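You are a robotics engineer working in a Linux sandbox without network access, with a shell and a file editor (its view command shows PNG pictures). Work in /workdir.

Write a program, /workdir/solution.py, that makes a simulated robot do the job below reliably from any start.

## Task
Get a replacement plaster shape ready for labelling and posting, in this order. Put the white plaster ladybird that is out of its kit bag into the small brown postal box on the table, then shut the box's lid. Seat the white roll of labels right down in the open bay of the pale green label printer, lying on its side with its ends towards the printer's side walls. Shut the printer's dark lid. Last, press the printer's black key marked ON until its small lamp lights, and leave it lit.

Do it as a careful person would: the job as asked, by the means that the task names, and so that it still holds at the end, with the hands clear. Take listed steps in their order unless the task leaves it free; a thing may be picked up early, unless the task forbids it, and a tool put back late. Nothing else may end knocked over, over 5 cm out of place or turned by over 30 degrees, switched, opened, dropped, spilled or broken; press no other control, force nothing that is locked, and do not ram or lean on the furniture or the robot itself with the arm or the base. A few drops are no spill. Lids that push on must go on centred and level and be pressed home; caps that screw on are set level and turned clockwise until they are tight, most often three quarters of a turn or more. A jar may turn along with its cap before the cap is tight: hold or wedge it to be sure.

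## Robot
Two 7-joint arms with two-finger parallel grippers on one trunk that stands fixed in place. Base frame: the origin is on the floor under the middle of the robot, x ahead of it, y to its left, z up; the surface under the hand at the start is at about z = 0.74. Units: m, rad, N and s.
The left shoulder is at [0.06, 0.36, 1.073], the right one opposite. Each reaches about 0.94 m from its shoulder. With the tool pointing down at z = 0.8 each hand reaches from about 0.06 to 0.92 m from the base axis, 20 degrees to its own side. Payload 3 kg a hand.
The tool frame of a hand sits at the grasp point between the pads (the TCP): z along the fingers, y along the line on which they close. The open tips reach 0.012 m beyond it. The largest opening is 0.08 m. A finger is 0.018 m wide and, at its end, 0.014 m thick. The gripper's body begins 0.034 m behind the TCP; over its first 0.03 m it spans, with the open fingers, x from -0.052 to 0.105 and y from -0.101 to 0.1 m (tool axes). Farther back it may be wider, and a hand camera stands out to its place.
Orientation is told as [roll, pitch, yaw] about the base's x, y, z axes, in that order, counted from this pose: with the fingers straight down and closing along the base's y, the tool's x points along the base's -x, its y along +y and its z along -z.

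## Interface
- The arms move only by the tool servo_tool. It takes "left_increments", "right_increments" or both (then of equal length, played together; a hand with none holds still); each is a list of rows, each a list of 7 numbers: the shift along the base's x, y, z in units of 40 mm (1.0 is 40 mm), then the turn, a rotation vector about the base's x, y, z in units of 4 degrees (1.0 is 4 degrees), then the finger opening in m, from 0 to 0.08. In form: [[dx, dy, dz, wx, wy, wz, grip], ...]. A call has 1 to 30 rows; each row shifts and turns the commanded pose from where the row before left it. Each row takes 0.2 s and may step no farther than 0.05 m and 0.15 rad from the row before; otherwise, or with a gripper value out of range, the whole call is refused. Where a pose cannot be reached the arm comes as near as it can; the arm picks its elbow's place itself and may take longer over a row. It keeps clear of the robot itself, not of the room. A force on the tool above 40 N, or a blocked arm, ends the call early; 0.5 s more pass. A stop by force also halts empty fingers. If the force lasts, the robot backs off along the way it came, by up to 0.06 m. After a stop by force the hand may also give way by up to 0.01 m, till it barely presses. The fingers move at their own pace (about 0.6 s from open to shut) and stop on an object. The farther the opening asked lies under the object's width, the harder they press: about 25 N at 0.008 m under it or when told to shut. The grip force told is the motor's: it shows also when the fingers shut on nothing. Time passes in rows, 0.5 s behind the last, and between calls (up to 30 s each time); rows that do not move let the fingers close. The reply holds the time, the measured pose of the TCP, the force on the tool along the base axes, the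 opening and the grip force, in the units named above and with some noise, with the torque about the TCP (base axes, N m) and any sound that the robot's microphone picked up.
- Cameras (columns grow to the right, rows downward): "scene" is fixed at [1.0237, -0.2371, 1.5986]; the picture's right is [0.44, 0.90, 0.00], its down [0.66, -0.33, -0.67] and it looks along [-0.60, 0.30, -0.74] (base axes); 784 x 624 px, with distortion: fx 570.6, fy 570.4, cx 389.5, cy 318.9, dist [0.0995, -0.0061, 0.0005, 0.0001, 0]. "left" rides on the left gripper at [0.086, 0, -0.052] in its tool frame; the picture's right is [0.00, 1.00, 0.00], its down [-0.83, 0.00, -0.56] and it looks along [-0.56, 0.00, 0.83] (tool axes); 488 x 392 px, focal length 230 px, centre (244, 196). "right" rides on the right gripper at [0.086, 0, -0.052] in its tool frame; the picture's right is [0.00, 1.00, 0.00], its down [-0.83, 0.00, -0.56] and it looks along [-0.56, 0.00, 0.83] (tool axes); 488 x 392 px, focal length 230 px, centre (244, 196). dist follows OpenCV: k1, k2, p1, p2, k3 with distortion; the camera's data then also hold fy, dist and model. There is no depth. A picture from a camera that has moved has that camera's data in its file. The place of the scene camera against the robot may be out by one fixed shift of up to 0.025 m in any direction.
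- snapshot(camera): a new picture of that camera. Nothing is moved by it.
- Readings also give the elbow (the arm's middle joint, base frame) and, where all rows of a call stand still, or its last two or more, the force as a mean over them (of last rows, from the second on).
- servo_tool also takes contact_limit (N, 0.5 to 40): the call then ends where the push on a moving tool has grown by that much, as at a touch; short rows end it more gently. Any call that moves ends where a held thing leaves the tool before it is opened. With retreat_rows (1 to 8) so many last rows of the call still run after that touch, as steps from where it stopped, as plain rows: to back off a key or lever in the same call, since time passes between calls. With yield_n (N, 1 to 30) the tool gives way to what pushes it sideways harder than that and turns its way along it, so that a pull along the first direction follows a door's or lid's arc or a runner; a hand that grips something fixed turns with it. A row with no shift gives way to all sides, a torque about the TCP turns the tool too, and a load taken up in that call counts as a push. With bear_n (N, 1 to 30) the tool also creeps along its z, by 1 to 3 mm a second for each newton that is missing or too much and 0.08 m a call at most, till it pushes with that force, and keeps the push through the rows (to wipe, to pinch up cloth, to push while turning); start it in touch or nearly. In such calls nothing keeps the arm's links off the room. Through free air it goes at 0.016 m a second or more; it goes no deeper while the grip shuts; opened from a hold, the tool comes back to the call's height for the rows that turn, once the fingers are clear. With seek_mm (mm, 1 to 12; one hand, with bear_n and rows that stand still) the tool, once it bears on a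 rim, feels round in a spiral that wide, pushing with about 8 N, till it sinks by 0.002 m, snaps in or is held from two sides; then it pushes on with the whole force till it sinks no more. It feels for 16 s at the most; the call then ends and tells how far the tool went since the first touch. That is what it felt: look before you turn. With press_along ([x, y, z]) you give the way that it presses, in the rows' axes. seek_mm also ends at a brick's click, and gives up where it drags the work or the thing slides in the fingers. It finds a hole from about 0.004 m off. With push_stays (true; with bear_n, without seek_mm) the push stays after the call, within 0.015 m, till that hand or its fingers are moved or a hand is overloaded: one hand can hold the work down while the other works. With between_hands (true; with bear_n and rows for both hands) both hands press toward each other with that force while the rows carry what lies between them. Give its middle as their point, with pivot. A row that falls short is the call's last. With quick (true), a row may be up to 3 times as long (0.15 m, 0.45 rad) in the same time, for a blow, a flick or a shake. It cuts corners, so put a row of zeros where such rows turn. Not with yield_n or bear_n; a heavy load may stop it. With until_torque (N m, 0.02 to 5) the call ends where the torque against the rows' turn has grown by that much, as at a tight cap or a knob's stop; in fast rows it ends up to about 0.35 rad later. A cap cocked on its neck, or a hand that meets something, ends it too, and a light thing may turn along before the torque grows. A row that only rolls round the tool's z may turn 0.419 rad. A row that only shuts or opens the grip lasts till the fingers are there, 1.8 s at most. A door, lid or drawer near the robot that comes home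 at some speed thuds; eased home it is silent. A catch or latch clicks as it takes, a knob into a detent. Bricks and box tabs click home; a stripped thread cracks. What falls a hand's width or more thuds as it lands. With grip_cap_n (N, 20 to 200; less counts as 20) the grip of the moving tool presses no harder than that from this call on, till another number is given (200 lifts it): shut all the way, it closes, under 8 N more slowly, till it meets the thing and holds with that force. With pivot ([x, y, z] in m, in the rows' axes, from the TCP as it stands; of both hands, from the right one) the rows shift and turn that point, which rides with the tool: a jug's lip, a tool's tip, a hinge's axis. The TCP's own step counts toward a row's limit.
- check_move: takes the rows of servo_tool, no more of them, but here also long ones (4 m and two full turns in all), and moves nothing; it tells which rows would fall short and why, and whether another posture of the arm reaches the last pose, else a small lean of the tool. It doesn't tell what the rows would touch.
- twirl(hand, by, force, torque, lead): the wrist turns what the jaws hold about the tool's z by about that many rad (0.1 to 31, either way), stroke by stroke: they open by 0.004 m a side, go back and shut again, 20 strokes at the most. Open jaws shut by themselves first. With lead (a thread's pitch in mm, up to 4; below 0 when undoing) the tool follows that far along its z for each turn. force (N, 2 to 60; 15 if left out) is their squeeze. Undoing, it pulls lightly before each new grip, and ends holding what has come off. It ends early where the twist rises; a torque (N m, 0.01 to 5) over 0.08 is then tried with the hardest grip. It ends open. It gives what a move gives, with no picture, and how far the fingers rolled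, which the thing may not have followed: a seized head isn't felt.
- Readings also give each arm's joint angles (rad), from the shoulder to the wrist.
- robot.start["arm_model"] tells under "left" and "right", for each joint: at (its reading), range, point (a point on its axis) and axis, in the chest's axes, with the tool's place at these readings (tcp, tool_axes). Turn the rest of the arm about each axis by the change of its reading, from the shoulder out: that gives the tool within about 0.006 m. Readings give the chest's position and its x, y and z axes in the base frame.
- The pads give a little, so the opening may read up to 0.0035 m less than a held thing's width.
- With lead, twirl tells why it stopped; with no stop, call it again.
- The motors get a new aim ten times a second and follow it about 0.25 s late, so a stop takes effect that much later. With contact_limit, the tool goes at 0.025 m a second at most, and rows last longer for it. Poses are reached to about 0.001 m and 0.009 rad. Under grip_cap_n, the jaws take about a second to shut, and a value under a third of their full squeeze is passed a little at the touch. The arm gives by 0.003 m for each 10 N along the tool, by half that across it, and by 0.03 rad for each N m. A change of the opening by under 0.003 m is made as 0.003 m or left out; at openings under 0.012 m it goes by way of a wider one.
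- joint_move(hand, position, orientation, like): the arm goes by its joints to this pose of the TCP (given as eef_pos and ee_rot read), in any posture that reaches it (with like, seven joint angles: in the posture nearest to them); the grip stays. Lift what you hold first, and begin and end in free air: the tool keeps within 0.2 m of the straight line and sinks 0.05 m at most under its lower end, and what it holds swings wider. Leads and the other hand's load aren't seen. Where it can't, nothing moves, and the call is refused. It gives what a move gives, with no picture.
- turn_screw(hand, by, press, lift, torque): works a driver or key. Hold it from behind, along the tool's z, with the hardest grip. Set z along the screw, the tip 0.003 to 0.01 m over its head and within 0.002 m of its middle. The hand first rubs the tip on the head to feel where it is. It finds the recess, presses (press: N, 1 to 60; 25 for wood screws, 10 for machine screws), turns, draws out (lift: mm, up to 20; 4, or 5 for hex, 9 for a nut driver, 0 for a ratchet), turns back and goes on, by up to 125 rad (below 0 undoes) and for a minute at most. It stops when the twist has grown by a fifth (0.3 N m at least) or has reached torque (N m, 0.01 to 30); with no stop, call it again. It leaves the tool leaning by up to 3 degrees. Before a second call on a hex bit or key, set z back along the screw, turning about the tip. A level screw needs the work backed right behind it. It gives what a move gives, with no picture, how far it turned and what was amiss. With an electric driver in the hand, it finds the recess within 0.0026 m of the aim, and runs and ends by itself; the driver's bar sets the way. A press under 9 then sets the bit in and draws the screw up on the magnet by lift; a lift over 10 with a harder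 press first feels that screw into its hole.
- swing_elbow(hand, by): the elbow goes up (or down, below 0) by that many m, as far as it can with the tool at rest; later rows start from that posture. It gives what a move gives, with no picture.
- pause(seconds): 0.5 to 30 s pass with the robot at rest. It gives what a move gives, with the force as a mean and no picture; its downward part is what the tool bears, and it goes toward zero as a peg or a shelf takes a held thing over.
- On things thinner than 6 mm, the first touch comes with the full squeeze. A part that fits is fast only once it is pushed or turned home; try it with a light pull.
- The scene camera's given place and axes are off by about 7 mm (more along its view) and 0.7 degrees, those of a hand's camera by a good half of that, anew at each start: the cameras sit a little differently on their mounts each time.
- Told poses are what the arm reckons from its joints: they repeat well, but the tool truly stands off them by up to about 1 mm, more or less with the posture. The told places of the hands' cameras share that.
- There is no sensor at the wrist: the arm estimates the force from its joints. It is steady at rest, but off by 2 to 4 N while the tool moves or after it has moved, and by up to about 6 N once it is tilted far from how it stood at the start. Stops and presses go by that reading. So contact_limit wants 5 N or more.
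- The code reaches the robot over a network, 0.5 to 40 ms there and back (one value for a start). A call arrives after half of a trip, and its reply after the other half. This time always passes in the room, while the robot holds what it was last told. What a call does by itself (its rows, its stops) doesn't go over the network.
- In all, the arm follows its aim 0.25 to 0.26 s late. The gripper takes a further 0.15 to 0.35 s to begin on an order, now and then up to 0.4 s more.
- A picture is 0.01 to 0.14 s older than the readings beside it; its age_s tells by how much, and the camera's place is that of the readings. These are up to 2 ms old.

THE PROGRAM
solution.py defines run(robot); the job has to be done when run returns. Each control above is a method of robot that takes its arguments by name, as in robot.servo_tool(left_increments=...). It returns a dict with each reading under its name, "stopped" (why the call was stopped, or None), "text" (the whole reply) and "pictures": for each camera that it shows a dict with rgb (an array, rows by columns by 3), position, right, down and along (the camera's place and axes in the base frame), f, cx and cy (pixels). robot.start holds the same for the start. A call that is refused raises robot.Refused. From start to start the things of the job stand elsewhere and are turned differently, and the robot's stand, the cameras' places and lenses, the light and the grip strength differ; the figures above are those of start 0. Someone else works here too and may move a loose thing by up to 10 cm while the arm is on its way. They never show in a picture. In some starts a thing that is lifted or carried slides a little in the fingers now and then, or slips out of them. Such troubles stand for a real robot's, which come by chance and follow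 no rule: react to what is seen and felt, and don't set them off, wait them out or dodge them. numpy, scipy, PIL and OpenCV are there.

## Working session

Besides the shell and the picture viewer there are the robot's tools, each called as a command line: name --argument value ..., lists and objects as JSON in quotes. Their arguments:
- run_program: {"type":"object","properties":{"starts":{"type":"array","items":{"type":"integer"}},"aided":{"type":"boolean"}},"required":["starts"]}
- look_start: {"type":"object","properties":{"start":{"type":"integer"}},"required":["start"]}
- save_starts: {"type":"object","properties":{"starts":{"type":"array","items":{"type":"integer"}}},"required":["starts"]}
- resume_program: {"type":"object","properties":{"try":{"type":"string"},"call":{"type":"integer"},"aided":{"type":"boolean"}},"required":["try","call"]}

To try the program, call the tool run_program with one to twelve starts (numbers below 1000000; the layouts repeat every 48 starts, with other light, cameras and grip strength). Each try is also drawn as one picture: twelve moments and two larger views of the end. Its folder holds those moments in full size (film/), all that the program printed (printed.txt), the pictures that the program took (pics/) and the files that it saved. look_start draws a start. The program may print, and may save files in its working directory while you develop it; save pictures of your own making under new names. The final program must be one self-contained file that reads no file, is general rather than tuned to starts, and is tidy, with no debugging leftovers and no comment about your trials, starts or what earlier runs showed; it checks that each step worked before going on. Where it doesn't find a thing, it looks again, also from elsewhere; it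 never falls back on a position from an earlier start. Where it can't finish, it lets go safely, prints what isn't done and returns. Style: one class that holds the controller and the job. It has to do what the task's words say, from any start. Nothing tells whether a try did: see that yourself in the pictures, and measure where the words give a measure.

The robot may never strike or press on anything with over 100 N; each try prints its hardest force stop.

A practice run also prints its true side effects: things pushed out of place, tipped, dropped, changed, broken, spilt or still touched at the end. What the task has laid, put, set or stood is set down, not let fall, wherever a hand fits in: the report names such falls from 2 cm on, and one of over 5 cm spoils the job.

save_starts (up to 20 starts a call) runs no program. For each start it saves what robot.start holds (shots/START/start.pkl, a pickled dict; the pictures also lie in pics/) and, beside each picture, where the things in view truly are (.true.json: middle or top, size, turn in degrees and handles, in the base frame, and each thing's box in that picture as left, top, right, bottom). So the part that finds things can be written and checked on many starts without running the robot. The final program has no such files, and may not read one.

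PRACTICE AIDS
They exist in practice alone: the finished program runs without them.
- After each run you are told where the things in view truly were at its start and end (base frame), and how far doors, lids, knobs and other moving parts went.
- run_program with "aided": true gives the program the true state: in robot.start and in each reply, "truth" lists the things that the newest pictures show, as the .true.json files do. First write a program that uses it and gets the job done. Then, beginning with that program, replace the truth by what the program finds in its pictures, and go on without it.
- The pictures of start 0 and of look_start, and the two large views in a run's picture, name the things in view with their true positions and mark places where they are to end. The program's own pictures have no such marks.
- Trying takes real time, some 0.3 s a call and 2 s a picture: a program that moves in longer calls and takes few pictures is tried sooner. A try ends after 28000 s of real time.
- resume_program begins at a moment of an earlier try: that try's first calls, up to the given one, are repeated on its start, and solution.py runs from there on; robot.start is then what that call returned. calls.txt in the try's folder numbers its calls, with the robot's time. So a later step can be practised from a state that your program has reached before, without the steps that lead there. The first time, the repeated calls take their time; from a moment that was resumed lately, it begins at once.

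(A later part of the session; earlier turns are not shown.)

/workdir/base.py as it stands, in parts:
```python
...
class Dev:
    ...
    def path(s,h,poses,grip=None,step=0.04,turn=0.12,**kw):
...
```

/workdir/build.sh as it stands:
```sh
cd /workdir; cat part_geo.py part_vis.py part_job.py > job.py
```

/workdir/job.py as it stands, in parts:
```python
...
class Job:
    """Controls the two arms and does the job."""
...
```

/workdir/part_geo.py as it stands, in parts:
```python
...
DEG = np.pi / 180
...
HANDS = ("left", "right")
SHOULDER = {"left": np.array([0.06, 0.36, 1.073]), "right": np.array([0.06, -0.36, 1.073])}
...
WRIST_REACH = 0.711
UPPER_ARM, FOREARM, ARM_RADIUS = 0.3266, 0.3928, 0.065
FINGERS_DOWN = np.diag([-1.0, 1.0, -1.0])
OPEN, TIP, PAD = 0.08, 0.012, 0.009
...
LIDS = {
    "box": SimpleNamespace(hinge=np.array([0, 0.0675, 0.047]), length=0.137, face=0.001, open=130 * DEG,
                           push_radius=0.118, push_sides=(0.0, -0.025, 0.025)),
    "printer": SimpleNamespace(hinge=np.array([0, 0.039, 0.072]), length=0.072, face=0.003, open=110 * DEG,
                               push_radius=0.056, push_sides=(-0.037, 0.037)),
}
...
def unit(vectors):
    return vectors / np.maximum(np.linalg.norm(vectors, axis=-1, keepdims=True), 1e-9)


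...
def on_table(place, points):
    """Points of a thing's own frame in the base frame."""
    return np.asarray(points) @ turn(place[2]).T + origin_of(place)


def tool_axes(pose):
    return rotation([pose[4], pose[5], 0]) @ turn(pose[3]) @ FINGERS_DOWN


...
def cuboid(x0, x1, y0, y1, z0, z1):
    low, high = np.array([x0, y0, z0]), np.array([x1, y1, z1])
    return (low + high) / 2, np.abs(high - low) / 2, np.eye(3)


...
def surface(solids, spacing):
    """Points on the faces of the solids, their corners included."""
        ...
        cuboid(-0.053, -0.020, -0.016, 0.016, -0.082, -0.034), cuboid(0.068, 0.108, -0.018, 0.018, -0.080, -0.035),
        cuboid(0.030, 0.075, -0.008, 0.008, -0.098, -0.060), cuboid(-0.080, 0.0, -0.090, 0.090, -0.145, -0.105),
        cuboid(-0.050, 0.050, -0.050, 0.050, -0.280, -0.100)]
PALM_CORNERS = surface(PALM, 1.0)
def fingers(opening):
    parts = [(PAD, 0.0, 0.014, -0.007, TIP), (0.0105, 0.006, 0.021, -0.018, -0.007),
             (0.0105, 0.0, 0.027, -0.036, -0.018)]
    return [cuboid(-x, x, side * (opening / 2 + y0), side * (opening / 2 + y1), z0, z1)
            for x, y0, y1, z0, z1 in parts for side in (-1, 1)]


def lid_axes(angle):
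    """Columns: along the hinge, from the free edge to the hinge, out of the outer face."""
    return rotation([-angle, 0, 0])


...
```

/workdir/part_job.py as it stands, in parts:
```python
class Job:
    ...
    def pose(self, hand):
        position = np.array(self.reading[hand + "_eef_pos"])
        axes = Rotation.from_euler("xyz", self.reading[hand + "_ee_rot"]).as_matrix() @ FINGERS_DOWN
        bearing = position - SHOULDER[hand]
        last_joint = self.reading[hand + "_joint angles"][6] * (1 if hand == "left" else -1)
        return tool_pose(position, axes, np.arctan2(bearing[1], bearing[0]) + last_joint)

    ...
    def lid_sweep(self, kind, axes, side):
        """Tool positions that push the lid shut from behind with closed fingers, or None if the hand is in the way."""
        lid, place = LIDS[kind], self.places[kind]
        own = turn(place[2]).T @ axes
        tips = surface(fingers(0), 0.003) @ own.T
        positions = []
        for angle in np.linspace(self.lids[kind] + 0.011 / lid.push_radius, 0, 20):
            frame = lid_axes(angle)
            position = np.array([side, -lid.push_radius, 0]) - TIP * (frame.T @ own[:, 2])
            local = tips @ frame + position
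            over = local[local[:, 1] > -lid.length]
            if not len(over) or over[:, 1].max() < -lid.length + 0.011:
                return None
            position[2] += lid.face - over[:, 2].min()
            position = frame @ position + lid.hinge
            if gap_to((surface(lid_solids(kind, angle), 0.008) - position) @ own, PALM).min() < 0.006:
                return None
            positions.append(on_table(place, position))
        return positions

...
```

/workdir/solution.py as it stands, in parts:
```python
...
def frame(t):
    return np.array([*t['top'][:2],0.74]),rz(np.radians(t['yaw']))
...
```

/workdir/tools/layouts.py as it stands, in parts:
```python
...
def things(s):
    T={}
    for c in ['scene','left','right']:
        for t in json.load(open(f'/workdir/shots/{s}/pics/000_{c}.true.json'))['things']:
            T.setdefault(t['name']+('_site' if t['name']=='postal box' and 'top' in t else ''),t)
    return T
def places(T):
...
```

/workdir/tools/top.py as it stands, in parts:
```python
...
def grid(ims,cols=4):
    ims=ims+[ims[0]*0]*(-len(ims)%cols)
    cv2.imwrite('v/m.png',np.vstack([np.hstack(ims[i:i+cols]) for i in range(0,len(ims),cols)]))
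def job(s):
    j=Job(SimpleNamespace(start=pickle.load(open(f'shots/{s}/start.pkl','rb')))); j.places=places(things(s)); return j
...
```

View /workdir/v/m.png

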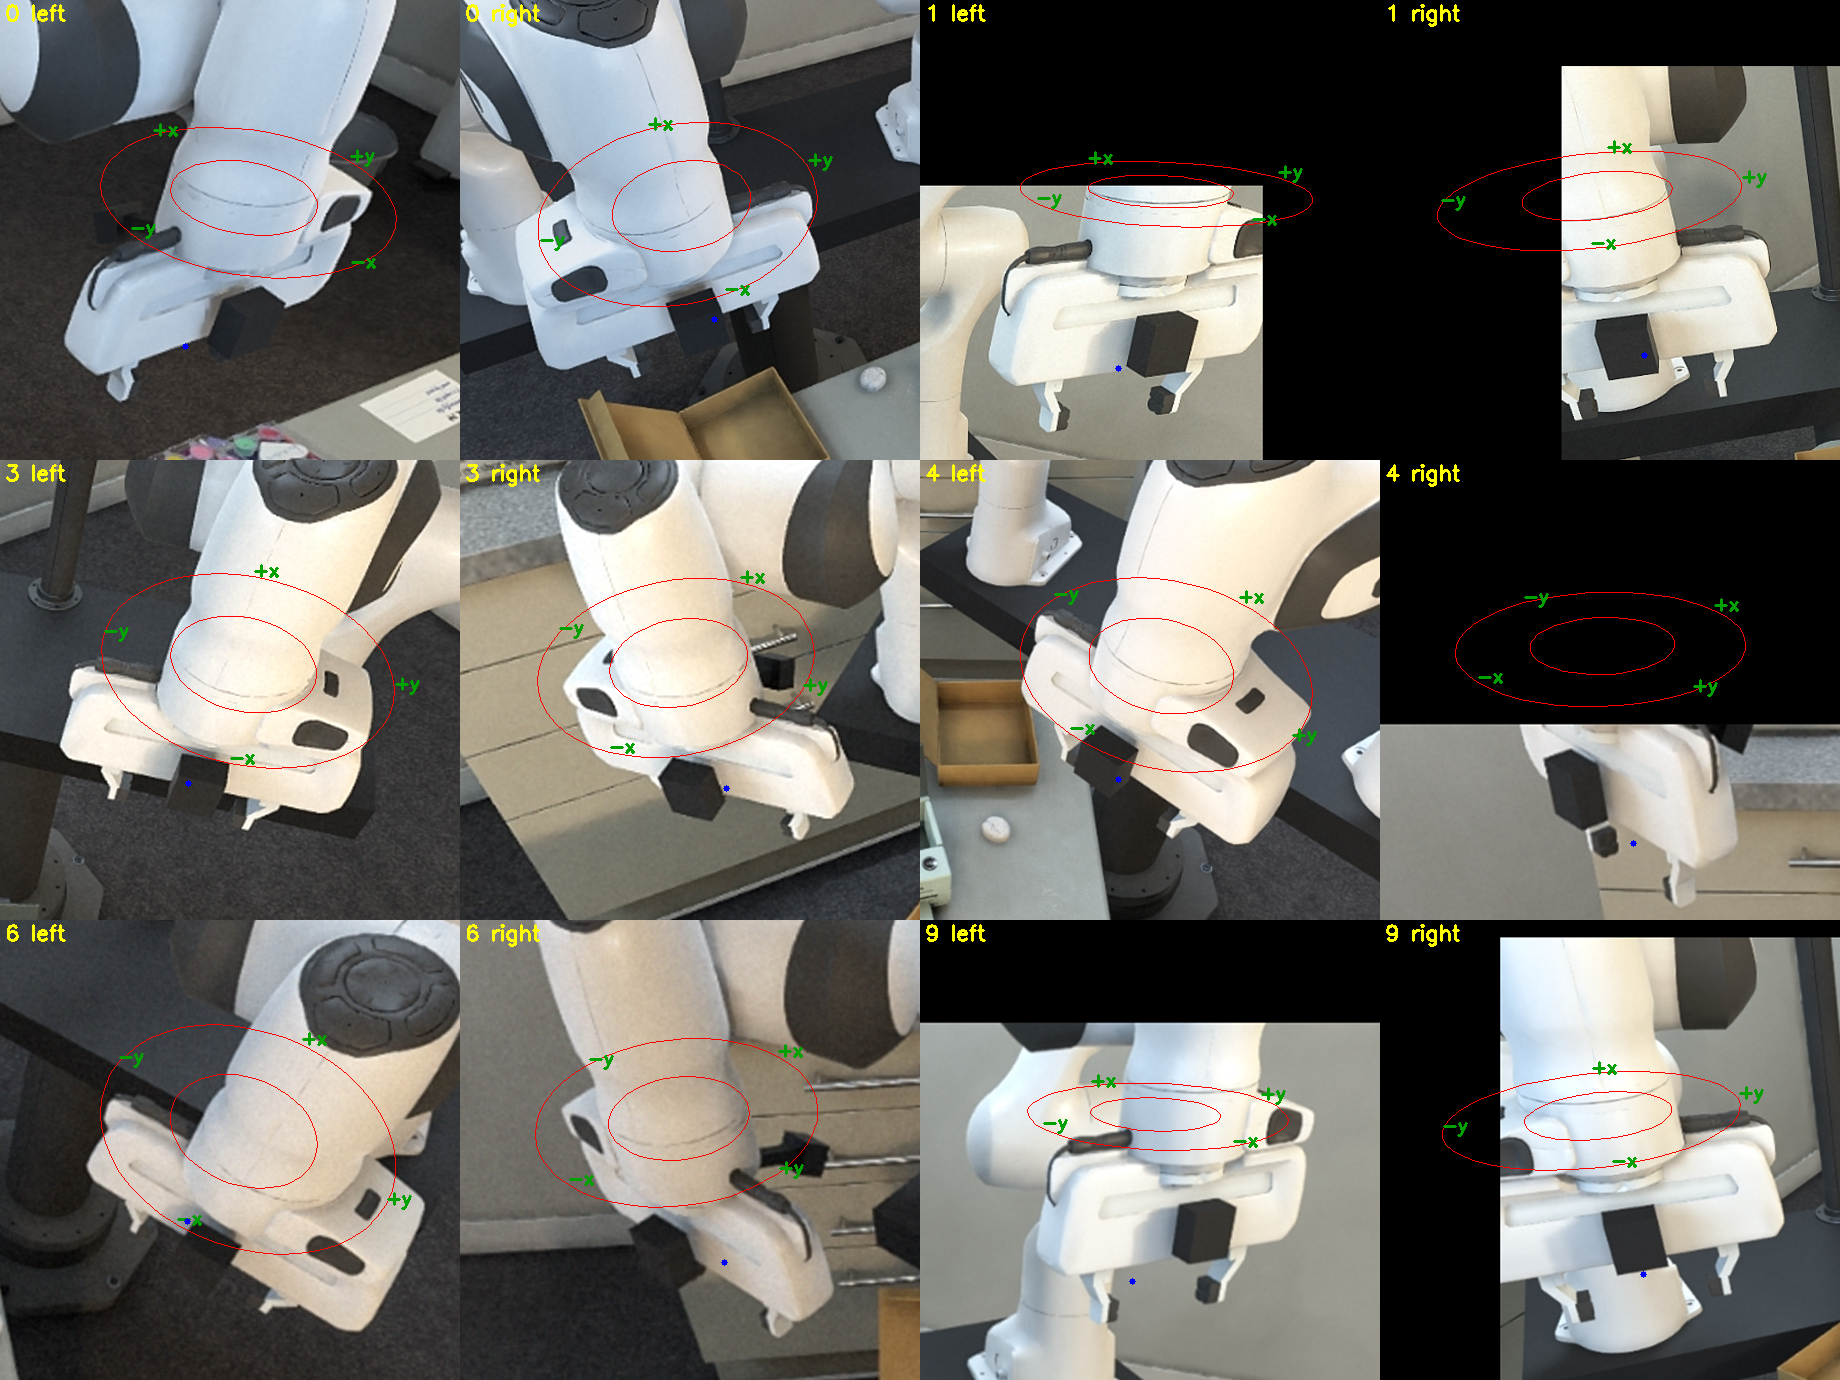

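```bash
cd /workdir && python3 - <<'EOF'
g=open('part_geo.py').read()
g=g.replace("cuboid(-0.080, 0.0, -0.090, 0.090, -0.145, -0.105)","cuboid(-0.040, 0.040, -0.096, 0.096, -0.150, -0.105)")
g=g.replace("cuboid(-0.050, 0.050, -0.050, 0.050, -0.280, -0.100)","cuboid(-0.045, 0.045, -0.045, 0.045, -0.280, -0.100)")
g=g.replace("0.3928, 0.065","0.3928, 0.06")
open('part_geo.py','w').write(g)
EOF
sh build.sh; python3 tools/plantest.py 13 23 4 11 24 40 10 34 41 2 35;  python3 tools/top.py 2 35 41 34; python3 - <<'EOF'
import sys; sys.path[:0]=['/workdir','/workdir/tools']
from top import *
for s in (2,35,34,26,33):
    j=job(s); p=j.places['printer']; print(s,p, [ (h,[round(float(np.linalg.norm((on_table(p,lid_axes(110*DEG)@[x,-.072,0]+LIDS['printer'].hinge)-SHOULDER[h])[:2])),3) for x in (-.045,.045)]) for h in HANDS])
EOF
```

```text
   without roll l l14 t-1.7 c1.8
13 bug l l 7 t-0.8 c6.4 in l l 0 t-1.8 c2.2 lid l l10 t-1.4 c1.4 | bay l l20 t-0.9 c2.9 r l 4 t+1.0 c1.4 roll l l 0 t+1.2 c0.3  | lid l l 0 t-1.2 c1.4 key l l11 t+1.7 c1.7 6s
   without roll l l27 t-2.8 c4.4
23 bug l l27 t-2.4 c8.4 in l l 0 t-0.0 c4.3 lid r l10 t-0.8 c2.0 | bay l l 4 t-1.7 c0.9 r l20 t+0.4 c5.6 roll l l 0 t+1.0 c0.2  | lid l l 0 t-1.5 c1.5 key l l11 t-1.6 c1.5 4s
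   without roll l l34 t+0.6 c6.6
4 bug l l34 t+0.6 c6.6 in l l 0 t-0.1 c5.2 lid r l10 t-0.9 c2.4 | bay l l 4 t-1.6 c0.9 r l20 t+0.4 c3.2 roll l l 0 t+1.4 c0.3  | lid l l 0 t-1.4 c1.4 key l l11 t-1.4 c1.5 10s
   without roll l l20 t-2.9 c3.8
11 bug l l20 t-0.6 c5.4 in l l 0 t-3.0 c4.1 lid l l10 t-3.3 c1.8 | bay l l31 t-1.3 c9.3 r l20 t+1.1 c3.6 roll l l16 t-0.6 c2.0  | lid r l 0 t+1.4 c2.1 key r l11 t-1.8 c2.2 3s
24 bug l l 0 t-2.4 c2.4 in l l 0 t-0.3 c1.0 lid l l10 t-0.4 c1.3 | bay l l20 t-0.6 c3.4 r l16 t+1.5 c11.3 roll l l 0 t-1.1 c0.3  | lid l l 0 t-0.8 c1.3 key l l11 t+1.6 c1.9 2s
   without roll l l14 t-2.4 c3.8
40 bug l l14 t-2.6 c5.5 in l l 0 t-2.6 c3.7 lid l l10 t-3.2 c2.3 | bay l l 4 t-0.5 c0.6 r l 4 t-1.7 c1.5 roll r l16 t+1.5 c3.9  | lid l l 0 t-0.4 c1.3 key l l11 t-0.4 c1.2 5s
10 bug l l 0 t+0.0 c0.0 in l l 0 t-1.0 c1.1 lid l l10 t-0.9 c1.8 | bay l l 4 t+0.9 c0.7 r l 4 t-0.3 c1.2 roll NONE r l16 t+2.4 c5.7 | lid r l 0 t-0.2 c1.7 key l l11 t+0.7 c1.3 3s
34 bug l l 0 t-0.1 c0.0 in l l 0 t+0.4 c1.0 lid r l10 t-0.5 c2.5 | bay l l25 t+0.3 c2.8 r l16 t-0.8 c3.1 roll NONE NONE | lid r l42 t-0.1 c10.8 key l l11 t+0.1 c1.4 3s
41 bug l l 0 t-0.1 c0.0 in l l 0 t-2.8 c1.6 lid l l10 t-2.9 c2.3 | bay l l12 t-0.2 c1.6 r l 4 t-1.2 c1.4 roll NONE r l26 t+3.4 c12.3 | lid r l 0 t-1.0 c2.0 key l l11 t-0.1 c1.2 4s
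2 bug l l 0 t+0.1 c0.0 in l l 0 t-0.0 c0.9 lid r l10 t-0.9 c1.8 | bay l l25 t+0.2 c3.1 r l20 t-0.9 c3.9 roll l l16 t-0.7 c2.4  | lid NONE key l l11 t+0.1 c1.8 2s
35 bug l l 0 t-0.1 c0.0 in l l 0 t-2.7 c1.6 lid l l10 t-2.9 c1.9 | bay NONE r l 4 t+0.4 c1.3 roll r l 0 t-1.6 c1.6  | lid NONE key r l11 t+0.2 c1.8 3s
2 [ 0.834      -0.022      -1.88495559] [('left', [0.921, 0.933]), ('right', [0.922, 0.866])]
35 [ 0.82801899 -0.22113873 -1.05786131] [('left', [0.95, 1.031]), ('right', [0.828, 0.856])]
34 [ 0.818      -0.032      -1.83259571] [('left', [0.908, 0.926]), ('right', [0.904, 0.851])]
26 [ 0.85       -0.174      -3.10668607] [('left', [1.028, 0.958]), ('right', [0.846, 0.757])]
33 [ 0.79514447 -0.15147852 -1.90240888] [('left', [0.946, 0.969]), ('right', [0.842, 0.794])]
```

View /workdir/v/m.png

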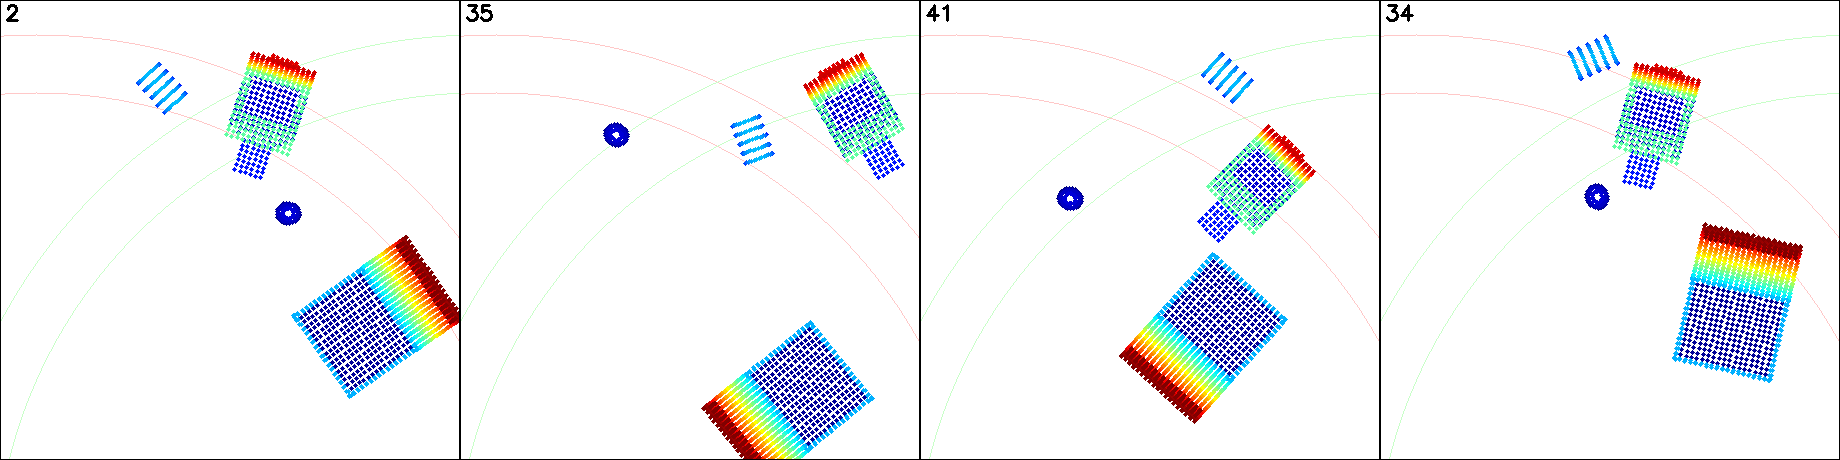

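```bash
cd /workdir && python3 - <<'EOF'
j=open('part_job.py').read()
a=j.index("            position = np.array([side, -lid.push_radius, 0]) - TIP"); b=j.index("            position = frame @ position + lid.hinge")
j=j[:a]+'''            local, pointing = tips @ frame, frame.T @ own[:, 2]
            position = np.array([side, -lid.push_radius, 0]) - TIP * pointing
            if pointing[2] > 0:
                overlap = (lid.length - lid.push_radius) * unit(pointing[1:])[0]
                position[1] = overlap - lid.length - local[:, 1].max()
            position[2] = lid.face - local[local[:, 1] + position[1] > -lid.length - 0.001, 2].min()
'''+j[b:]
j=j.replace("tips = surface(fingers(0), 0.003) @ own.T","tips = surface(fingers(0), 0.002) @ own.T")
open('part_job.py','w').write(j)
EOF
sh build.sh; python3 tools/plantest.py | sed 's/.*\(lid [lrN].*\)| bay.*| \(lid.*\)/\1 \2/' | cat -n | head -70
```

```text
     1	lid r l 0 t+1.6 c1.0  lid l l 0 t-0.1 c1.1 key l l11 t-2.9 c1.9 3s
     2	lid l l 0 t-1.0 c0.3  lid l l 0 t+0.3 c1.2 key l l11 t-2.7 c1.8 2s
     3	lid r l 0 t-1.1 c0.9  lid r l42 t-0.4 c8.8 key l l11 t+0.1 c1.8 3s
     4	lid l l 0 t+0.9 c0.2  lid l l 0 t+0.8 c1.3 key l l11 t-2.2 c1.7 1s
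     5	   without roll l l34 t+0.6 c6.6
     6	lid l l 0 t+0.1 c0.0  lid l l 0 t-1.4 c1.5 key l l11 t-1.4 c1.5 7s
     7	lid l l 0 t+1.2 c0.3  lid l l 0 t-0.3 c1.2 key l l11 t-0.3 c1.2 1s
     8	lid l l 0 t-1.4 c0.3  lid l l 0 t+0.9 c1.3 key l l11 t-2.2 c1.7 3s
     9	lid l l 0 t+0.6 c0.2  lid r l 0 t-0.2 c1.8 key r l11 t+2.9 c2.5 2s
    10	lid l l 0 t-0.6 c0.2  lid r l10 t-1.3 c3.0 key l l11 t-0.6 c1.3 4s
    11	lid l l 0 t+0.1 c0.0  lid r l 0 t+0.0 c2.0 key r l11 t-1.6 c2.1 2s
    12	lid l l 0 t-1.0 c0.2  lid r l 0 t-0.2 c1.8 key l l11 t+0.7 c1.3 3s
    13	   without roll l l20 t-2.9 c3.8
    14	lid l l 0 t-0.1 c0.0  lid r l 0 t-0.2 c2.1 key r l11 t-1.8 c2.2 2s
    15	lid l l 0 t-1.2 c0.3  lid r l 0 t-1.2 c2.0 key l l11 t-0.2 c1.2 2s
    16	   without roll l l14 t-1.7 c1.8
    17	lid l l 0 t+1.4 c0.4  lid l l 0 t-1.2 c1.4 key l l11 t+1.7 c1.7 5s
    18	lid l l 0 t+1.7 c0.4  lid l l 0 t+0.2 c1.5 key l l11 t-1.4 c1.5 2s
    19	lid l l 0 t+0.2 c0.8  lid l l 0 t+0.8 c1.3 key l l11 t-2.2 c1.7 2s
    20	lid l l 0 t-0.3 c0.8  lid l l 0 t+0.5 c1.2 key l l11 t-2.5 c1.8 2s
    21	lid r l 0 t+1.3 c0.9  lid l l 0 t+1.3 c1.4 key l l11 t-1.9 c1.6 2s
    22	lid l l 0 t+1.1 c0.3  lid l l 0 t+0.2 c1.4 key l l11 t+1.8 c1.6 2s
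    23	lid l l 0 t+0.3 c0.1  lid r l10 t+0.2 c3.1 key l l11 t+1.0 c1.5 8s
    24	lid r l 0 t-1.3 c0.9  lid l l 0 t-0.6 c1.3 key l l11 t+1.7 c2.0 2s
    25	lid l l 0 t-0.9 c0.2  lid l l 0 t+1.2 c1.4 key l l11 t+1.3 c1.5 1s
    26	lid r l 0 t+1.5 c1.0  lid l l 0 t+1.3 c1.4 key l l11 t+1.3 c1.5 2s
    27	   without roll l l27 t-2.8 c4.4
    28	lid r l 0 t-0.9 c0.8  lid l l 0 t+0.1 c1.4 key l l11 t-1.6 c1.5 3s
    29	lid l l 0 t-0.4 c0.1  lid l l 0 t-0.8 c1.3 key l l11 t+1.6 c1.9 2s
    30	lid l l 0 t+1.2 c0.3  lid r l 0 t+0.1 c2.0 key r l11 t-1.6 c2.1 2s
    31	lid l l 0 t+1.4 c0.3  lid r l10 t-0.0 c3.0 key r l28 t-1.0 c5.4 4s
    32	lid l l 0 t-1.4 c0.4  lid l l 0 t-0.9 c1.4 key l l11 t+1.7 c1.8 2s
    33	lid l l 0 t+0.9 c0.2  lid l l 0 t-0.8 c1.3 key l l11 t+1.8 c1.9 1s
    34	lid l l 0 t-0.5 c0.1  lid r l 0 t-0.9 c1.9 key l l11 t-0.1 c1.2 2s
    35	lid l l 0 t-1.3 c0.3  lid l l 0 t-1.4 c1.5 key l l11 t-1.4 c1.5 2s
    36	lid r l 0 t-0.6 c0.7  lid l l 0 t-0.1 c1.1 key l l11 t-3.0 c1.9 2s
    37	lid l l 0 t+0.1 c0.0  lid l l 0 t-1.2 c1.4 key l l11 t+1.7 c1.7 2s
    38	lid r l 0 t-0.9 c0.8  lid r l20 t-0.4 c3.8 key r l11 t-0.6 c1.9 4s
    39	lid r l 0 t-0.5 c0.7  lid r l42 t-0.3 c7.3 key l l11 t+0.1 c1.4 4s
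    40	lid l l 0 t+0.2 c0.0  lid r l35 t+0.0 c5.2 key r l11 t+0.2 c1.8 3s
    41	lid r l 0 t-1.1 c0.9  lid l l 0 t-0.2 c1.4 key l l11 t+1.5 c1.5 2s
    42	lid l l 0 t+1.5 c0.4  lid r l 0 t-1.2 c2.0 key r l11 t-1.3 c2.1 2s
    43	lid l l 0 t+1.0 c0.2  lid r l 0 t-1.1 c2.0 key l l11 t-0.3 c1.2 2s
    44	lid l l 0 t-0.8 c0.2  lid r l 0 t-0.6 c1.9 key r l11 t+2.5 c2.4 2s
    45	   without roll l l14 t-2.4 c3.8
    46	lid r l 0 t-1.5 c1.0  lid l l 0 t-0.4 c1.4 key l l11 t-0.4 c1.2 3s
    47	lid l l 0 t+0.1 c0.0  lid r l 0 t-1.0 c2.0 key l l11 t-0.1 c1.2 2s
    48	lid l l 0 t-1.4 c0.3  lid l l 0 t-0.9 c1.3 key l l11 t+1.7 c1.8 2s
    49	lid l l 0 t-0.2 c0.0  lid r l 0 t+0.2 c2.0 key l l11 t-0.5 c1.3 2s
    50	lid l l 0 t+1.0 c0.3  lid r l 0 t-0.2 c2.1 key r l11 t+1.5 c2.1 1s
    51	lid l l 0 t-0.7 c0.2  lid l l 0 t-1.0 c1.4 key l l11 t+1.6 c1.8 2s
    52	lid l l 0 t+0.2 c0.1  lid r l20 t-0.9 c3.9 key r l19 t-0.5 c3.0 5s
    53	lid l l 0 t-1.0 c0.2  lid l l 0 t-1.1 c1.4 key l l11 t+1.7 c1.7 2s
```

```bash
cd /workdir && df -h . | tail -1; python3 - <<'EOF'
import sys; sys.path[:0]=['/workdir','/workdir/tools']
from top import *
ims=[]
for s in (0,1,2,3,4,5):
    for h in HANDS:
        im=cv2.imread(f'shots/{s}/pics/000_{h}.png')[230:392,94:394]
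        ims.append(cv2.resize(im,None,fx=2,fy=2,interpolation=cv2.INTER_CUBIC))
grid(ims,3)
EOF
```

```text
/dev/vda        252G  1.7G   80G   3% /
```

View /workdir/v/m.png

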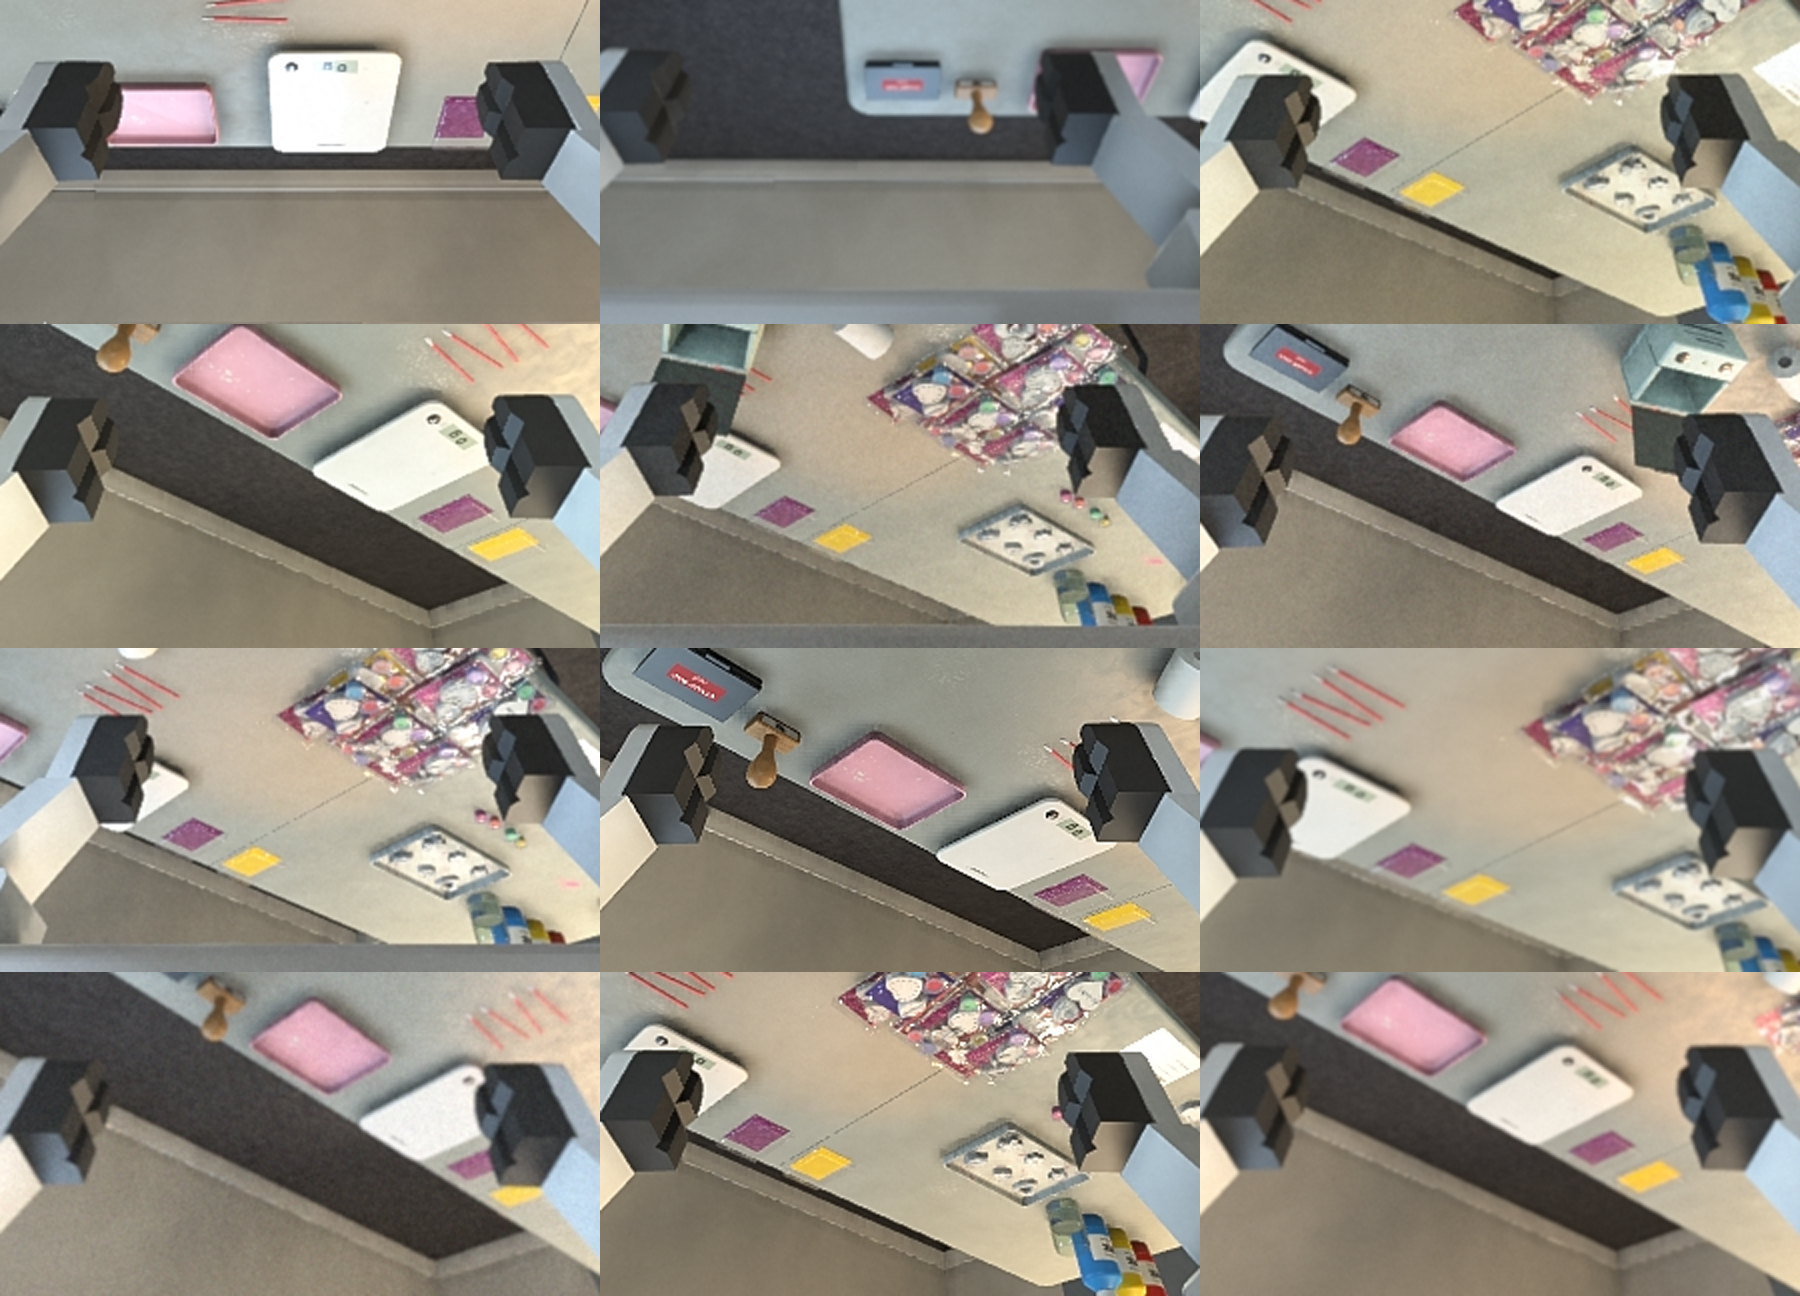

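```bash
cd /workdir
python3 - <<'EOF'
import sys; sys.path[:0]=['/workdir','/workdir/tools']
from top import *
import collections
D=collections.defaultdict(list)
for s in range(48):
    T=things(s); P=places(T)
    for n,t in T.items():
        c=t.get('centre',t.get('top',t.get('pivot')))
        if c is None: continue
        D[n].append([*c,*(list(t.get('size',[0,0,0]))+[0])[:3],*[np.linalg.norm(P[k][:2]-c[:2]) for k in('ladybird','roll')],min(np.linalg.norm((SHOULDER[h]-c)[:2]) for h in HANDS)])
for n,v in D.items():
    v=np.array(v); print('%-38s n%2d z%.3f size %s dmin bug %.2f roll %.2f sh %.2f'%(n,len(v),v[:,2].mean(),np.round(v[0,3:6],3),v[:,6].min(),v[:,7].min(),v[:,8].min()))
for s in range(6):
    st=pickle.load(open(f'shots/{s}/start.pkl','rb')); j=Job(SimpleNamespace(start=st))
    for h in HANDS:
        p=st['pictures'][h]; A=tool_axes(j.pose(h)); print(np.round((p['position']-j.pose(h)[:3])@A,4),np.round(p['along']@A,4),p['f'],p['cx'],p['cy'],st[h+'_width'],list(p.keys()) if s==0 else '')
EOF
```

```text
plaster ladybird                       n48 z0.746 size [0.033 0.037 0.013] dmin bug 0.00 roll 0.07 sh 0.50
postal box_site                        n47 z0.743 size [0.148 0.116 0.   ] dmin bug 0.15 roll 0.20 sh 0.37
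postal box lid                         n48 z0.845 size [0. 0. 0.] dmin bug 0.17 roll 0.09 sh 0.28
label roll                             n48 z0.764 size [0.064 0.047 0.047] dmin bug 0.07 roll 0.00 sh 0.51
label roll bay                         n38 z0.752 size [0.086 0.064 0.   ] dmin bug 0.12 roll 0.14 sh 0.51
printer lid                            n48 z0.848 size [0. 0. 0.] dmin bug 0.08 roll 0.08 sh 0.46
printer power key                      n48 z0.810 size [0. 0. 0.] dmin bug 0.11 roll 0.10 sh 0.56
printer print key                      n45 z0.810 size [0. 0. 0.] dmin bug 0.11 roll 0.11 sh 0.54
label printer                          n39 z0.775 size [0.104 0.163 0.071] dmin bug 0.13 roll 0.14 sh 0.55
crimson and blue paint strip           n 6 z0.766 size [0.056 0.021 0.013] dmin bug 0.14 roll 0.16 sh 0.42
large dotted plaster heart             n 2 z0.765 size [0.045 0.046 0.012] dmin bug 0.12 roll 0.14 sh 0.46
lips painting kit                      n 2 z0.767 size [0.092 0.109 0.018] dmin bug 0.13 roll 0.15 sh 0.46
plaster sweetheart plaque              n 3 z0.747 size [0.05  0.035 0.012] dmin bug 0.15 roll 0.17 sh 0.41
sweetheart painting kit                n 1 z0.749 size [0.09  0.1   0.018] dmin bug 0.47 roll 0.18 sh 0.57
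self-seal flap                         n 5 z0.753 size [0. 0. 0.] dmin bug 0.13 roll 0.17 sh 0.51
red and peach paint strip              n 5 z0.748 size [0.056 0.021 0.013] dmin bug 0.16 roll 0.20 sh 0.54
postal box                             n38 z0.762 size [0.16  0.135 0.045] dmin bug 0.15 roll 0.20 sh 0.37
ink pad lid                            n15 z0.755 size [0. 0. 0.] dmin bug 0.52 roll 0.36 sh 0.68
peach paint lid                        n 8 z0.756 size [0. 0. 0.] dmin bug 0.09 roll 0.17 sh 0.38
rubber stamp                           n12 z0.779 size [0.062 0.032 0.078] dmin bug 0.54 roll 0.31 sh 0.76
plaster heart ring                     n12 z0.747 size [0.053 0.052 0.012] dmin bug 0.12 roll 0.19 sh 0.74
ink pad                                n12 z0.747 size [0.11  0.074 0.014] dmin bug 0.58 roll 0.37 sh 0.68
red and pink paint strip               n11 z0.748 size [0.058 0.021 0.013] dmin bug 0.17 roll 0.21 sh 0.72
pink paint lid                         n11 z0.756 size [0. 0. 0.] dmin bug 0.12 roll 0.20 sh 0.67
blue paint lid                         n 6 z0.774 size [0. 0. 0.] dmin bug 0.08 roll 0.18 sh 0.42
crimson paint lid                      n 1 z0.774 size [0. 0. 0.] dmin bug 0.17 roll 0.42 sh 0.80
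ring painting kit                      n 8 z0.749 size [0.091 0.11  0.018] dmin bug 0.15 roll 0.19 sh 0.74
ornate plaster heart                   n 3 z0.747 size [0.037 0.037 0.012] dmin bug 0.19 roll 0.27 sh 0.77
plaster lips                           n 1 z0.765 size [0.031 0.049 0.012] dmin bug 0.15 roll 0.25 sh 0.48
plaster swirl heart                    n 1 z0.747 size [0.033 0.033 0.012] dmin bug 0.11 roll 0.20 sh 0.51
red paint lid                          n 1 z0.756 size [0. 0. 0.] dmin bug 0.22 roll 0.31 sh 0.76
[ 0.0865 -0.0003 -0.0509] [-0.5628 -0.0017  0.8266] 230.4 244.0 196.0 0.08 ['position', 'right', 'down', 'along', 'f', 'cx', 'cy', 'age_s', 'rgb']
[ 0.0874  0.0003 -0.0507] [-0.5621 -0.001   0.827 ] 230.4 244.0 196.0 0.08 ['position', 'right', 'down', 'along', 'f', 'cx', 'cy', 'age_s', 'rgb']
[ 0.086  -0.0001 -0.0509] [-5.624e-01 -8.000e-04  8.269e-01] 230.4 244.0 196.0 0.08 
[ 0.0874 -0.0002 -0.0507] [-5.616e-01 -6.000e-04  8.274e-01] 230.4 244.0 196.0 0.08 
[ 0.0864  0.0001 -0.0506] [-5.612e-01  3.000e-04  8.276e-01] 230.4 244.0 196.0 0.0799 
[ 0.0869 -0.0008 -0.0506] [-5.618e-01  5.000e-04  8.273e-01] 230.4 244.0 196.0 0.0799 
[ 0.0865 -0.0003 -0.0509] [-0.5609 -0.0013  0.8279] 230.4 244.0 196.0 0.0802 
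[ 0.0867  0.0006 -0.051 ] [-0.5616 -0.0018  0.8274] 230.4 244.0 196.0 0.0802 
[ 0.0864 -0.0001 -0.0514] [-5.611e-01  6.000e-04  8.277e-01] 230.4 244.0 196.0 0.08 
[ 0.0867  0.0002 -0.0512] [-5.618e-01  3.000e-04  8.273e-01] 230.4 244.0 196.0 0.08 
[ 0.0864 -0.0001 -0.0509] [-0.5616  0.001   0.8274] 230.4 244.0 196.0 0.08 
[ 0.087   0.0005 -0.0507] [-5.615e-01 -2.000e-04  8.274e-01] 230.4 244.0 196.0 0.08 
```

```bash
cd /workdir && python3 - <<'EOF'
import json
for t in json.load(open('shots/0/pics/000_scene.true.json'))['things'][:9]: print(t)
EOF
cat runs/008_start15/printed.txt | tail -30 | cut -c1-260; cat solution.py | head -80
```

```text
{'name': 'plaster ladybird', 'centre': [0.482, 0.02, 0.746], 'size': [0.033, 0.037, 0.013], 'yaw': -158.0, 'tilt': 0, 'foot_top_z': [0.74, 0.753], 'box': [370, 391, 390, 411]}
{'name': 'postal box', 'top': [0.516, -0.162, 0.743], 'size': [0.148, 0.116], 'yaw': -174.0}
{'name': 'postal box lid', 'centre': [0.527, -0.277, 0.845], 'handles': [[0.531, -0.317, 0.892]], 'moves': 'turns', 'axis': [1.0, 0.1, 0.0], 'pivot': [0.523, -0.229, 0.787], 'now': 130.0, 'shut_open': [0.0, 130.0], 'box': [150, 409, 268, 509]}
{'name': 'label roll', 'centre': [0.745, 0.343, 0.764], 'size': [0.064, 0.047, 0.047], 'yaw': 60.0, 'tilt': 0, 'foot_top_z': [0.74, 0.787], 'box': [603, 426, 656, 459]}
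{'name': 'label roll bay', 'top': [0.557, 0.231, 0.752], 'size': [0.086, 0.064], 'yaw': 76.0}
{'name': 'printer lid', 'centre': [0.506, 0.244, 0.848], 'handles': [[0.489, 0.248, 0.877]], 'moves': 'turns', 'axis': [-0.25, -0.97, 0.0], 'pivot': [0.519, 0.241, 0.812], 'now': 110.0, 'shut_open': [0.0, 110.0], 'box': [472, 306, 529, 353]}
{'name': 'printer power key', 'centre': [0.603, 0.188, 0.81], 'handles': [[0.603, 0.188, 0.812]], 'moves': 'slides', 'axis': [0.0, 0.0, -1.0], 'now': -0.0, 'shut_open': [0.0, 0.002], 'box': [497, 389, 507, 399]}
{'name': 'printer print key', 'centre': [0.618, 0.247, 0.81], 'handles': [[0.618, 0.247, 0.812]], 'moves': 'slides', 'axis': [0.0, 0.0, -1.0], 'now': -0.0, 'shut_open': [0.0, 0.002], 'box': [531, 383, 542, 393]}
{'name': 'label printer', 'centre': [0.597, 0.221, 0.775], 'size': [0.104, 0.163, 0.071], 'yaw': 76.0, 'tilt': 0, 'foot_top_z': [0.74, 0.811], 'box': [469, 344, 553, 451]}
left go [0.4    0.0623 0.9629] err [ 0.0004  0.0001 -0.0002] [-0.004  0.002 -0.004] F [1.5, -0.8, 0.2] w 0.0 t 41.4
left go [0.4    0.0623 0.8629] err [-0.0001 -0.0001  0.0002] [ 0.005 -0.002 -0.002] F [-0.7, -1.7, 2.6] w 0.0 t 46.0
left go [0.4092 0.0634 0.8714] err [ 0.0001 -0.     -0.0002] [-0.002  0.002 -0.002] F [-0.6, -0.7, -1.9] w 0.0 t 46.7
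110 105.5 {}
left go [0.4255 0.0654 0.8802] err [-0.0002 -0.0008 -0.0001] [-0.004  0.001  0.005] F [-0.7, 0.2, 0.3] w 0.0 t 47.6
95 92.7 {}
left go [0.4418 0.0675 0.884 ] err [-0.0002 -0.0001 -0.0003] [ 0.006 -0.004 -0.006] F [-0.5, 0.9, -0.8] w 0.0 t 48.4
80 79.0 {}
left go [0.4635 0.0701 0.8821] err [ 0.0001 -0.0001  0.0002] [-0.004 -0.     0.003] F [0.9, -0.8, -0.5] w 0.0 t 49.2
60 60.1 {}
left go [0.4836 0.0726 0.8718] err [-0.0003  0.0005  0.0004] [0.001 0.007 0.003] F [-0.9, -0.5, 0.7] w 0.0 t 50.0
40 41.1 {}
left go [0.4986 0.0744 0.8542] err [ 0.0009  0.0003 -0.0005] [-0.003 -0.002 -0.006] F [-0.6, 0.0, -0.4] w 0.0 t 51.0
20 21.2 {}
left go [0.504  0.0751 0.8412] err [-0.0006  0.0002  0.0002] [ 0.006 -0.004  0.003] F [-0.3, 0.0, 1.4] w 0.0 t 51.8
8 12.2 {}
STOP stopped in row 1 (left hand): the force on the tool passed its limit at 40 N (the readings are from after the stop); the commanded pose is now the measured one
left go [0.5059 0.0753 0.822 ] err [-0.0009 -0.0005  0.0054] [-0.002 -0.     0.003] F [1.9, -0.9, 2.4] w 0.0 t 53.3
-0.0 {'heard': 'click', 'stops so far': '1, the hardest at 40 N'}
left go [0.5059 0.0753 0.932 ] err [-0.0003  0.0002 -0.001 ] [-0.003 -0.     0.003] F [0.8, 0.3, -0.4] w 0.0 t 54.5
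-0.0
left go [0.5452 0.0499 0.884 ] err [-0.0005 -0.0005  0.0015] [-0.     0.002 -0.006] F [0.1, 0.2, 0.8] w 0.0 t 55.5
left go [0.5452 0.0499 0.832 ] err [ 0.0004  0.0003 -0.0005] [ 0.007 -0.003  0.003] F [0.7, -1.4, 0.6] w 0.0 t 56.5
STOP stopped in row 1 (left hand): the force on the tool passed its limit at 40 N (the readings are from after the stop); the commanded pose is now the measured one
left go [0.5452 0.0499 0.818 ] err [0.0004 0.0002 0.0053] [-0.002  0.002  0.005] F [-0.1, -1.0, 0.0] w 0.0 t 57.7
{'heard': 'click', 'stops so far': '2, the hardest at 40 N'}
{'name': 'printer power key', 'centre': [0.545, 0.051, 0.809], 'handles': [[0.545, 0.051, 0.811]], 'moves': 'slides', 'axis': [0.0, 0.0, -1.0], 'now': 0.0008, 'shut_open': [0.0, 0.002]}
{'stops so far': '2, the hardest at 40 N'}
left go [0.5452 0.0499 0.884 ] err [ 0.0003  0.0004 -0.0006] [-0.002 -0.004 -0.005] F [0.5, -0.7, 0.6] w 0.0 t 61.3
left go [0.5452 0.0499 1.024 ] err [ 0.0001 -0.0003 -0.0001] [-0.     0.002  0.005] F [-0.3, 0.5, 0.3] w 0.0 t 62.7
import sys,os,time
sys.path.insert(0,'/workdir')
from base import *
def frame(t):
    return np.array([*t['top'][:2],0.74]),rz(np.radians(t['yaw']))
def extra(o): return {k:str(v)[:70] for k,v in o.items() if not k.startswith(('left_','right_','chest','truth','pictures','text','left j','right j','time','stopped')) }
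def run(robot):
    d=Dev(robot); T=d.truth
    d.go('left',[0.45,0.42,1.1],R0); h='right'
    o,B=frame(T['postal box_site'])
    R=B@rz(np.pi/2)@R0
    def at(th,rho,n):
        th=np.radians(th); return o+B@(np.array([0,0.0675,0.047])+rho*np.array([0,-np.cos(th),np.sin(th)])+n*np.array([0,np.sin(th),np.cos(th)]))+[0,0,0.012]
    def tip(th):
        s=np.sin(np.radians(th)); c=np.cos(np.radians(th))
        return at(th,0.118,0.002+0.009*s+(0.019*-c/s if th>90 else 0))
    d.go(h,tip(136)+[0,0,0.1],R,grip=0.0); d.go(h,tip(136),R)
    for th in [125,110,95,80,60,40,25,15,8,3]:
        r=d.go(h,tip(th),R); d.snap('scene',f'lid{th}'); print(th,T['postal box lid']['now'],T.get('postal box',{}).get('centre'),T.get('postal box',{}).get('tilt'),extra(r))
    r=d.go(h,tip(0)-[0,0,0.006],R,contact_limit=10);d.snap('scene',f'lid0'); print(T['postal box lid']['now'],extra(r))
    d.go(h,tip(0)+[0,0,0.15],R); d.snap(h,'lidend'); print(T['postal box lid']['now'])
    d.go('right',[0.45,-0.42,1.1],R0); h='left'
    ro=np.array(T['label roll']['centre']); ro[2]=0.7635; R=rz(np.radians(T['label roll']['yaw']-90))@R0
    d.go(h,[*ro[:2],0.98],R,grip=0.08); d.snap(h,'roll0')
    p=ro+[0,0,0.0235-0.007+0.012]
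    d.go(h,p+[0,0,0.04],R); d.snap(h,'roll1'); print(T['label roll']); d.go(h,p,R); r=d.go(h,p,R,grip=0.0); print(r['left_finger_force'])
    if r['left_width']<0.05: return
    d.go(h,p+[0,0,0.09],R); d.snap(h,'roll2'); print(T['label roll'])
    o,B=frame(T['label roll bay']); R=B@rx(np.radians(8))@rz(np.pi/2)@R0
    Rm=rz(np.radians(-90))@R0
    R=B@rx(np.radians(8))@rz(np.pi/2)@R0
    d.path(h,[(p+[0,0,0.15],Rm),(p+[0,0,0.15],R)]); d.go(h,o+B@[0,-0.004,0.19],R); d.snap(h,'roll3'); print(T['label roll'])
    d.go(h,o+B@[0,-0.004,0.095],R); print(extra(d.go(h,o+B@[0,-0.004,0.075],R,contact_limit=6))); d.snap(h,'roll4'); print(T['label roll'])
    print(extra(d.go(h,d.pose(h)[0]+[0,0,0.001],R,grip=0.075))); d.go(h,o+B@[0,-0.02,0.2],R); d.snap(h,'roll5'); print(T['label roll'])
    R=B@rz(np.pi/2)@R0
    def at(th,rho,n):
        th=np.radians(th); return o+B@(np.array([0,0.039,0.072])+rho*np.array([0,-np.cos(th),np.sin(th)])+n*np.array([0,np.sin(th),np.cos(th)]))+[0,0,0.012]
    def tip(th):
        s=np.sin(np.radians(th)); c=np.cos(np.radians(th))
        return at(th,0.058,0.008+0.009*s+(0.012*-c/s if th>90 else 0))
    d.go(h,tip(120)+[0,0,0.1],R,grip=0.0); d.go(h,tip(120),R,contact_limit=8)
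    for th in [110,95,80,60,40,20,8]:
        r=d.go(h,tip(th),R); d.snap('scene',f'plid{th}'); print(th,T['printer lid']['now'],extra(r))
    r=d.go(h,tip(0)-[0,0,0.01],R,contact_limit=10);d.snap(h,f'plid0'); print(T['printer lid']['now'],extra(r))
    d.go(h,tip(0)+[0,0,0.1],R); d.snap(h,'plidend'); print(T['printer lid']['now'])
    k=o+B@[-0.03,-0.055,0.072+0.012]
    d.go(h,k+[0,0,0.06],R); d.snap(h,'key0'); d.go(h,k+[0,0,0.008],R)
    r=d.go(h,k-[0,0,0.006],R,contact_limit=8); print(extra(r)); d.snap(h,'key1'); print(T['printer power key'])
    r=d.upd(robot.pause(seconds=2)); print(extra(r)); d.snap(h,'key2')
    d.go(h,k+[0,0,0.06],R); d.snap(h,'key3'); d.go(h,k+[0,0,0.2],R); d.snap('scene','end')
```

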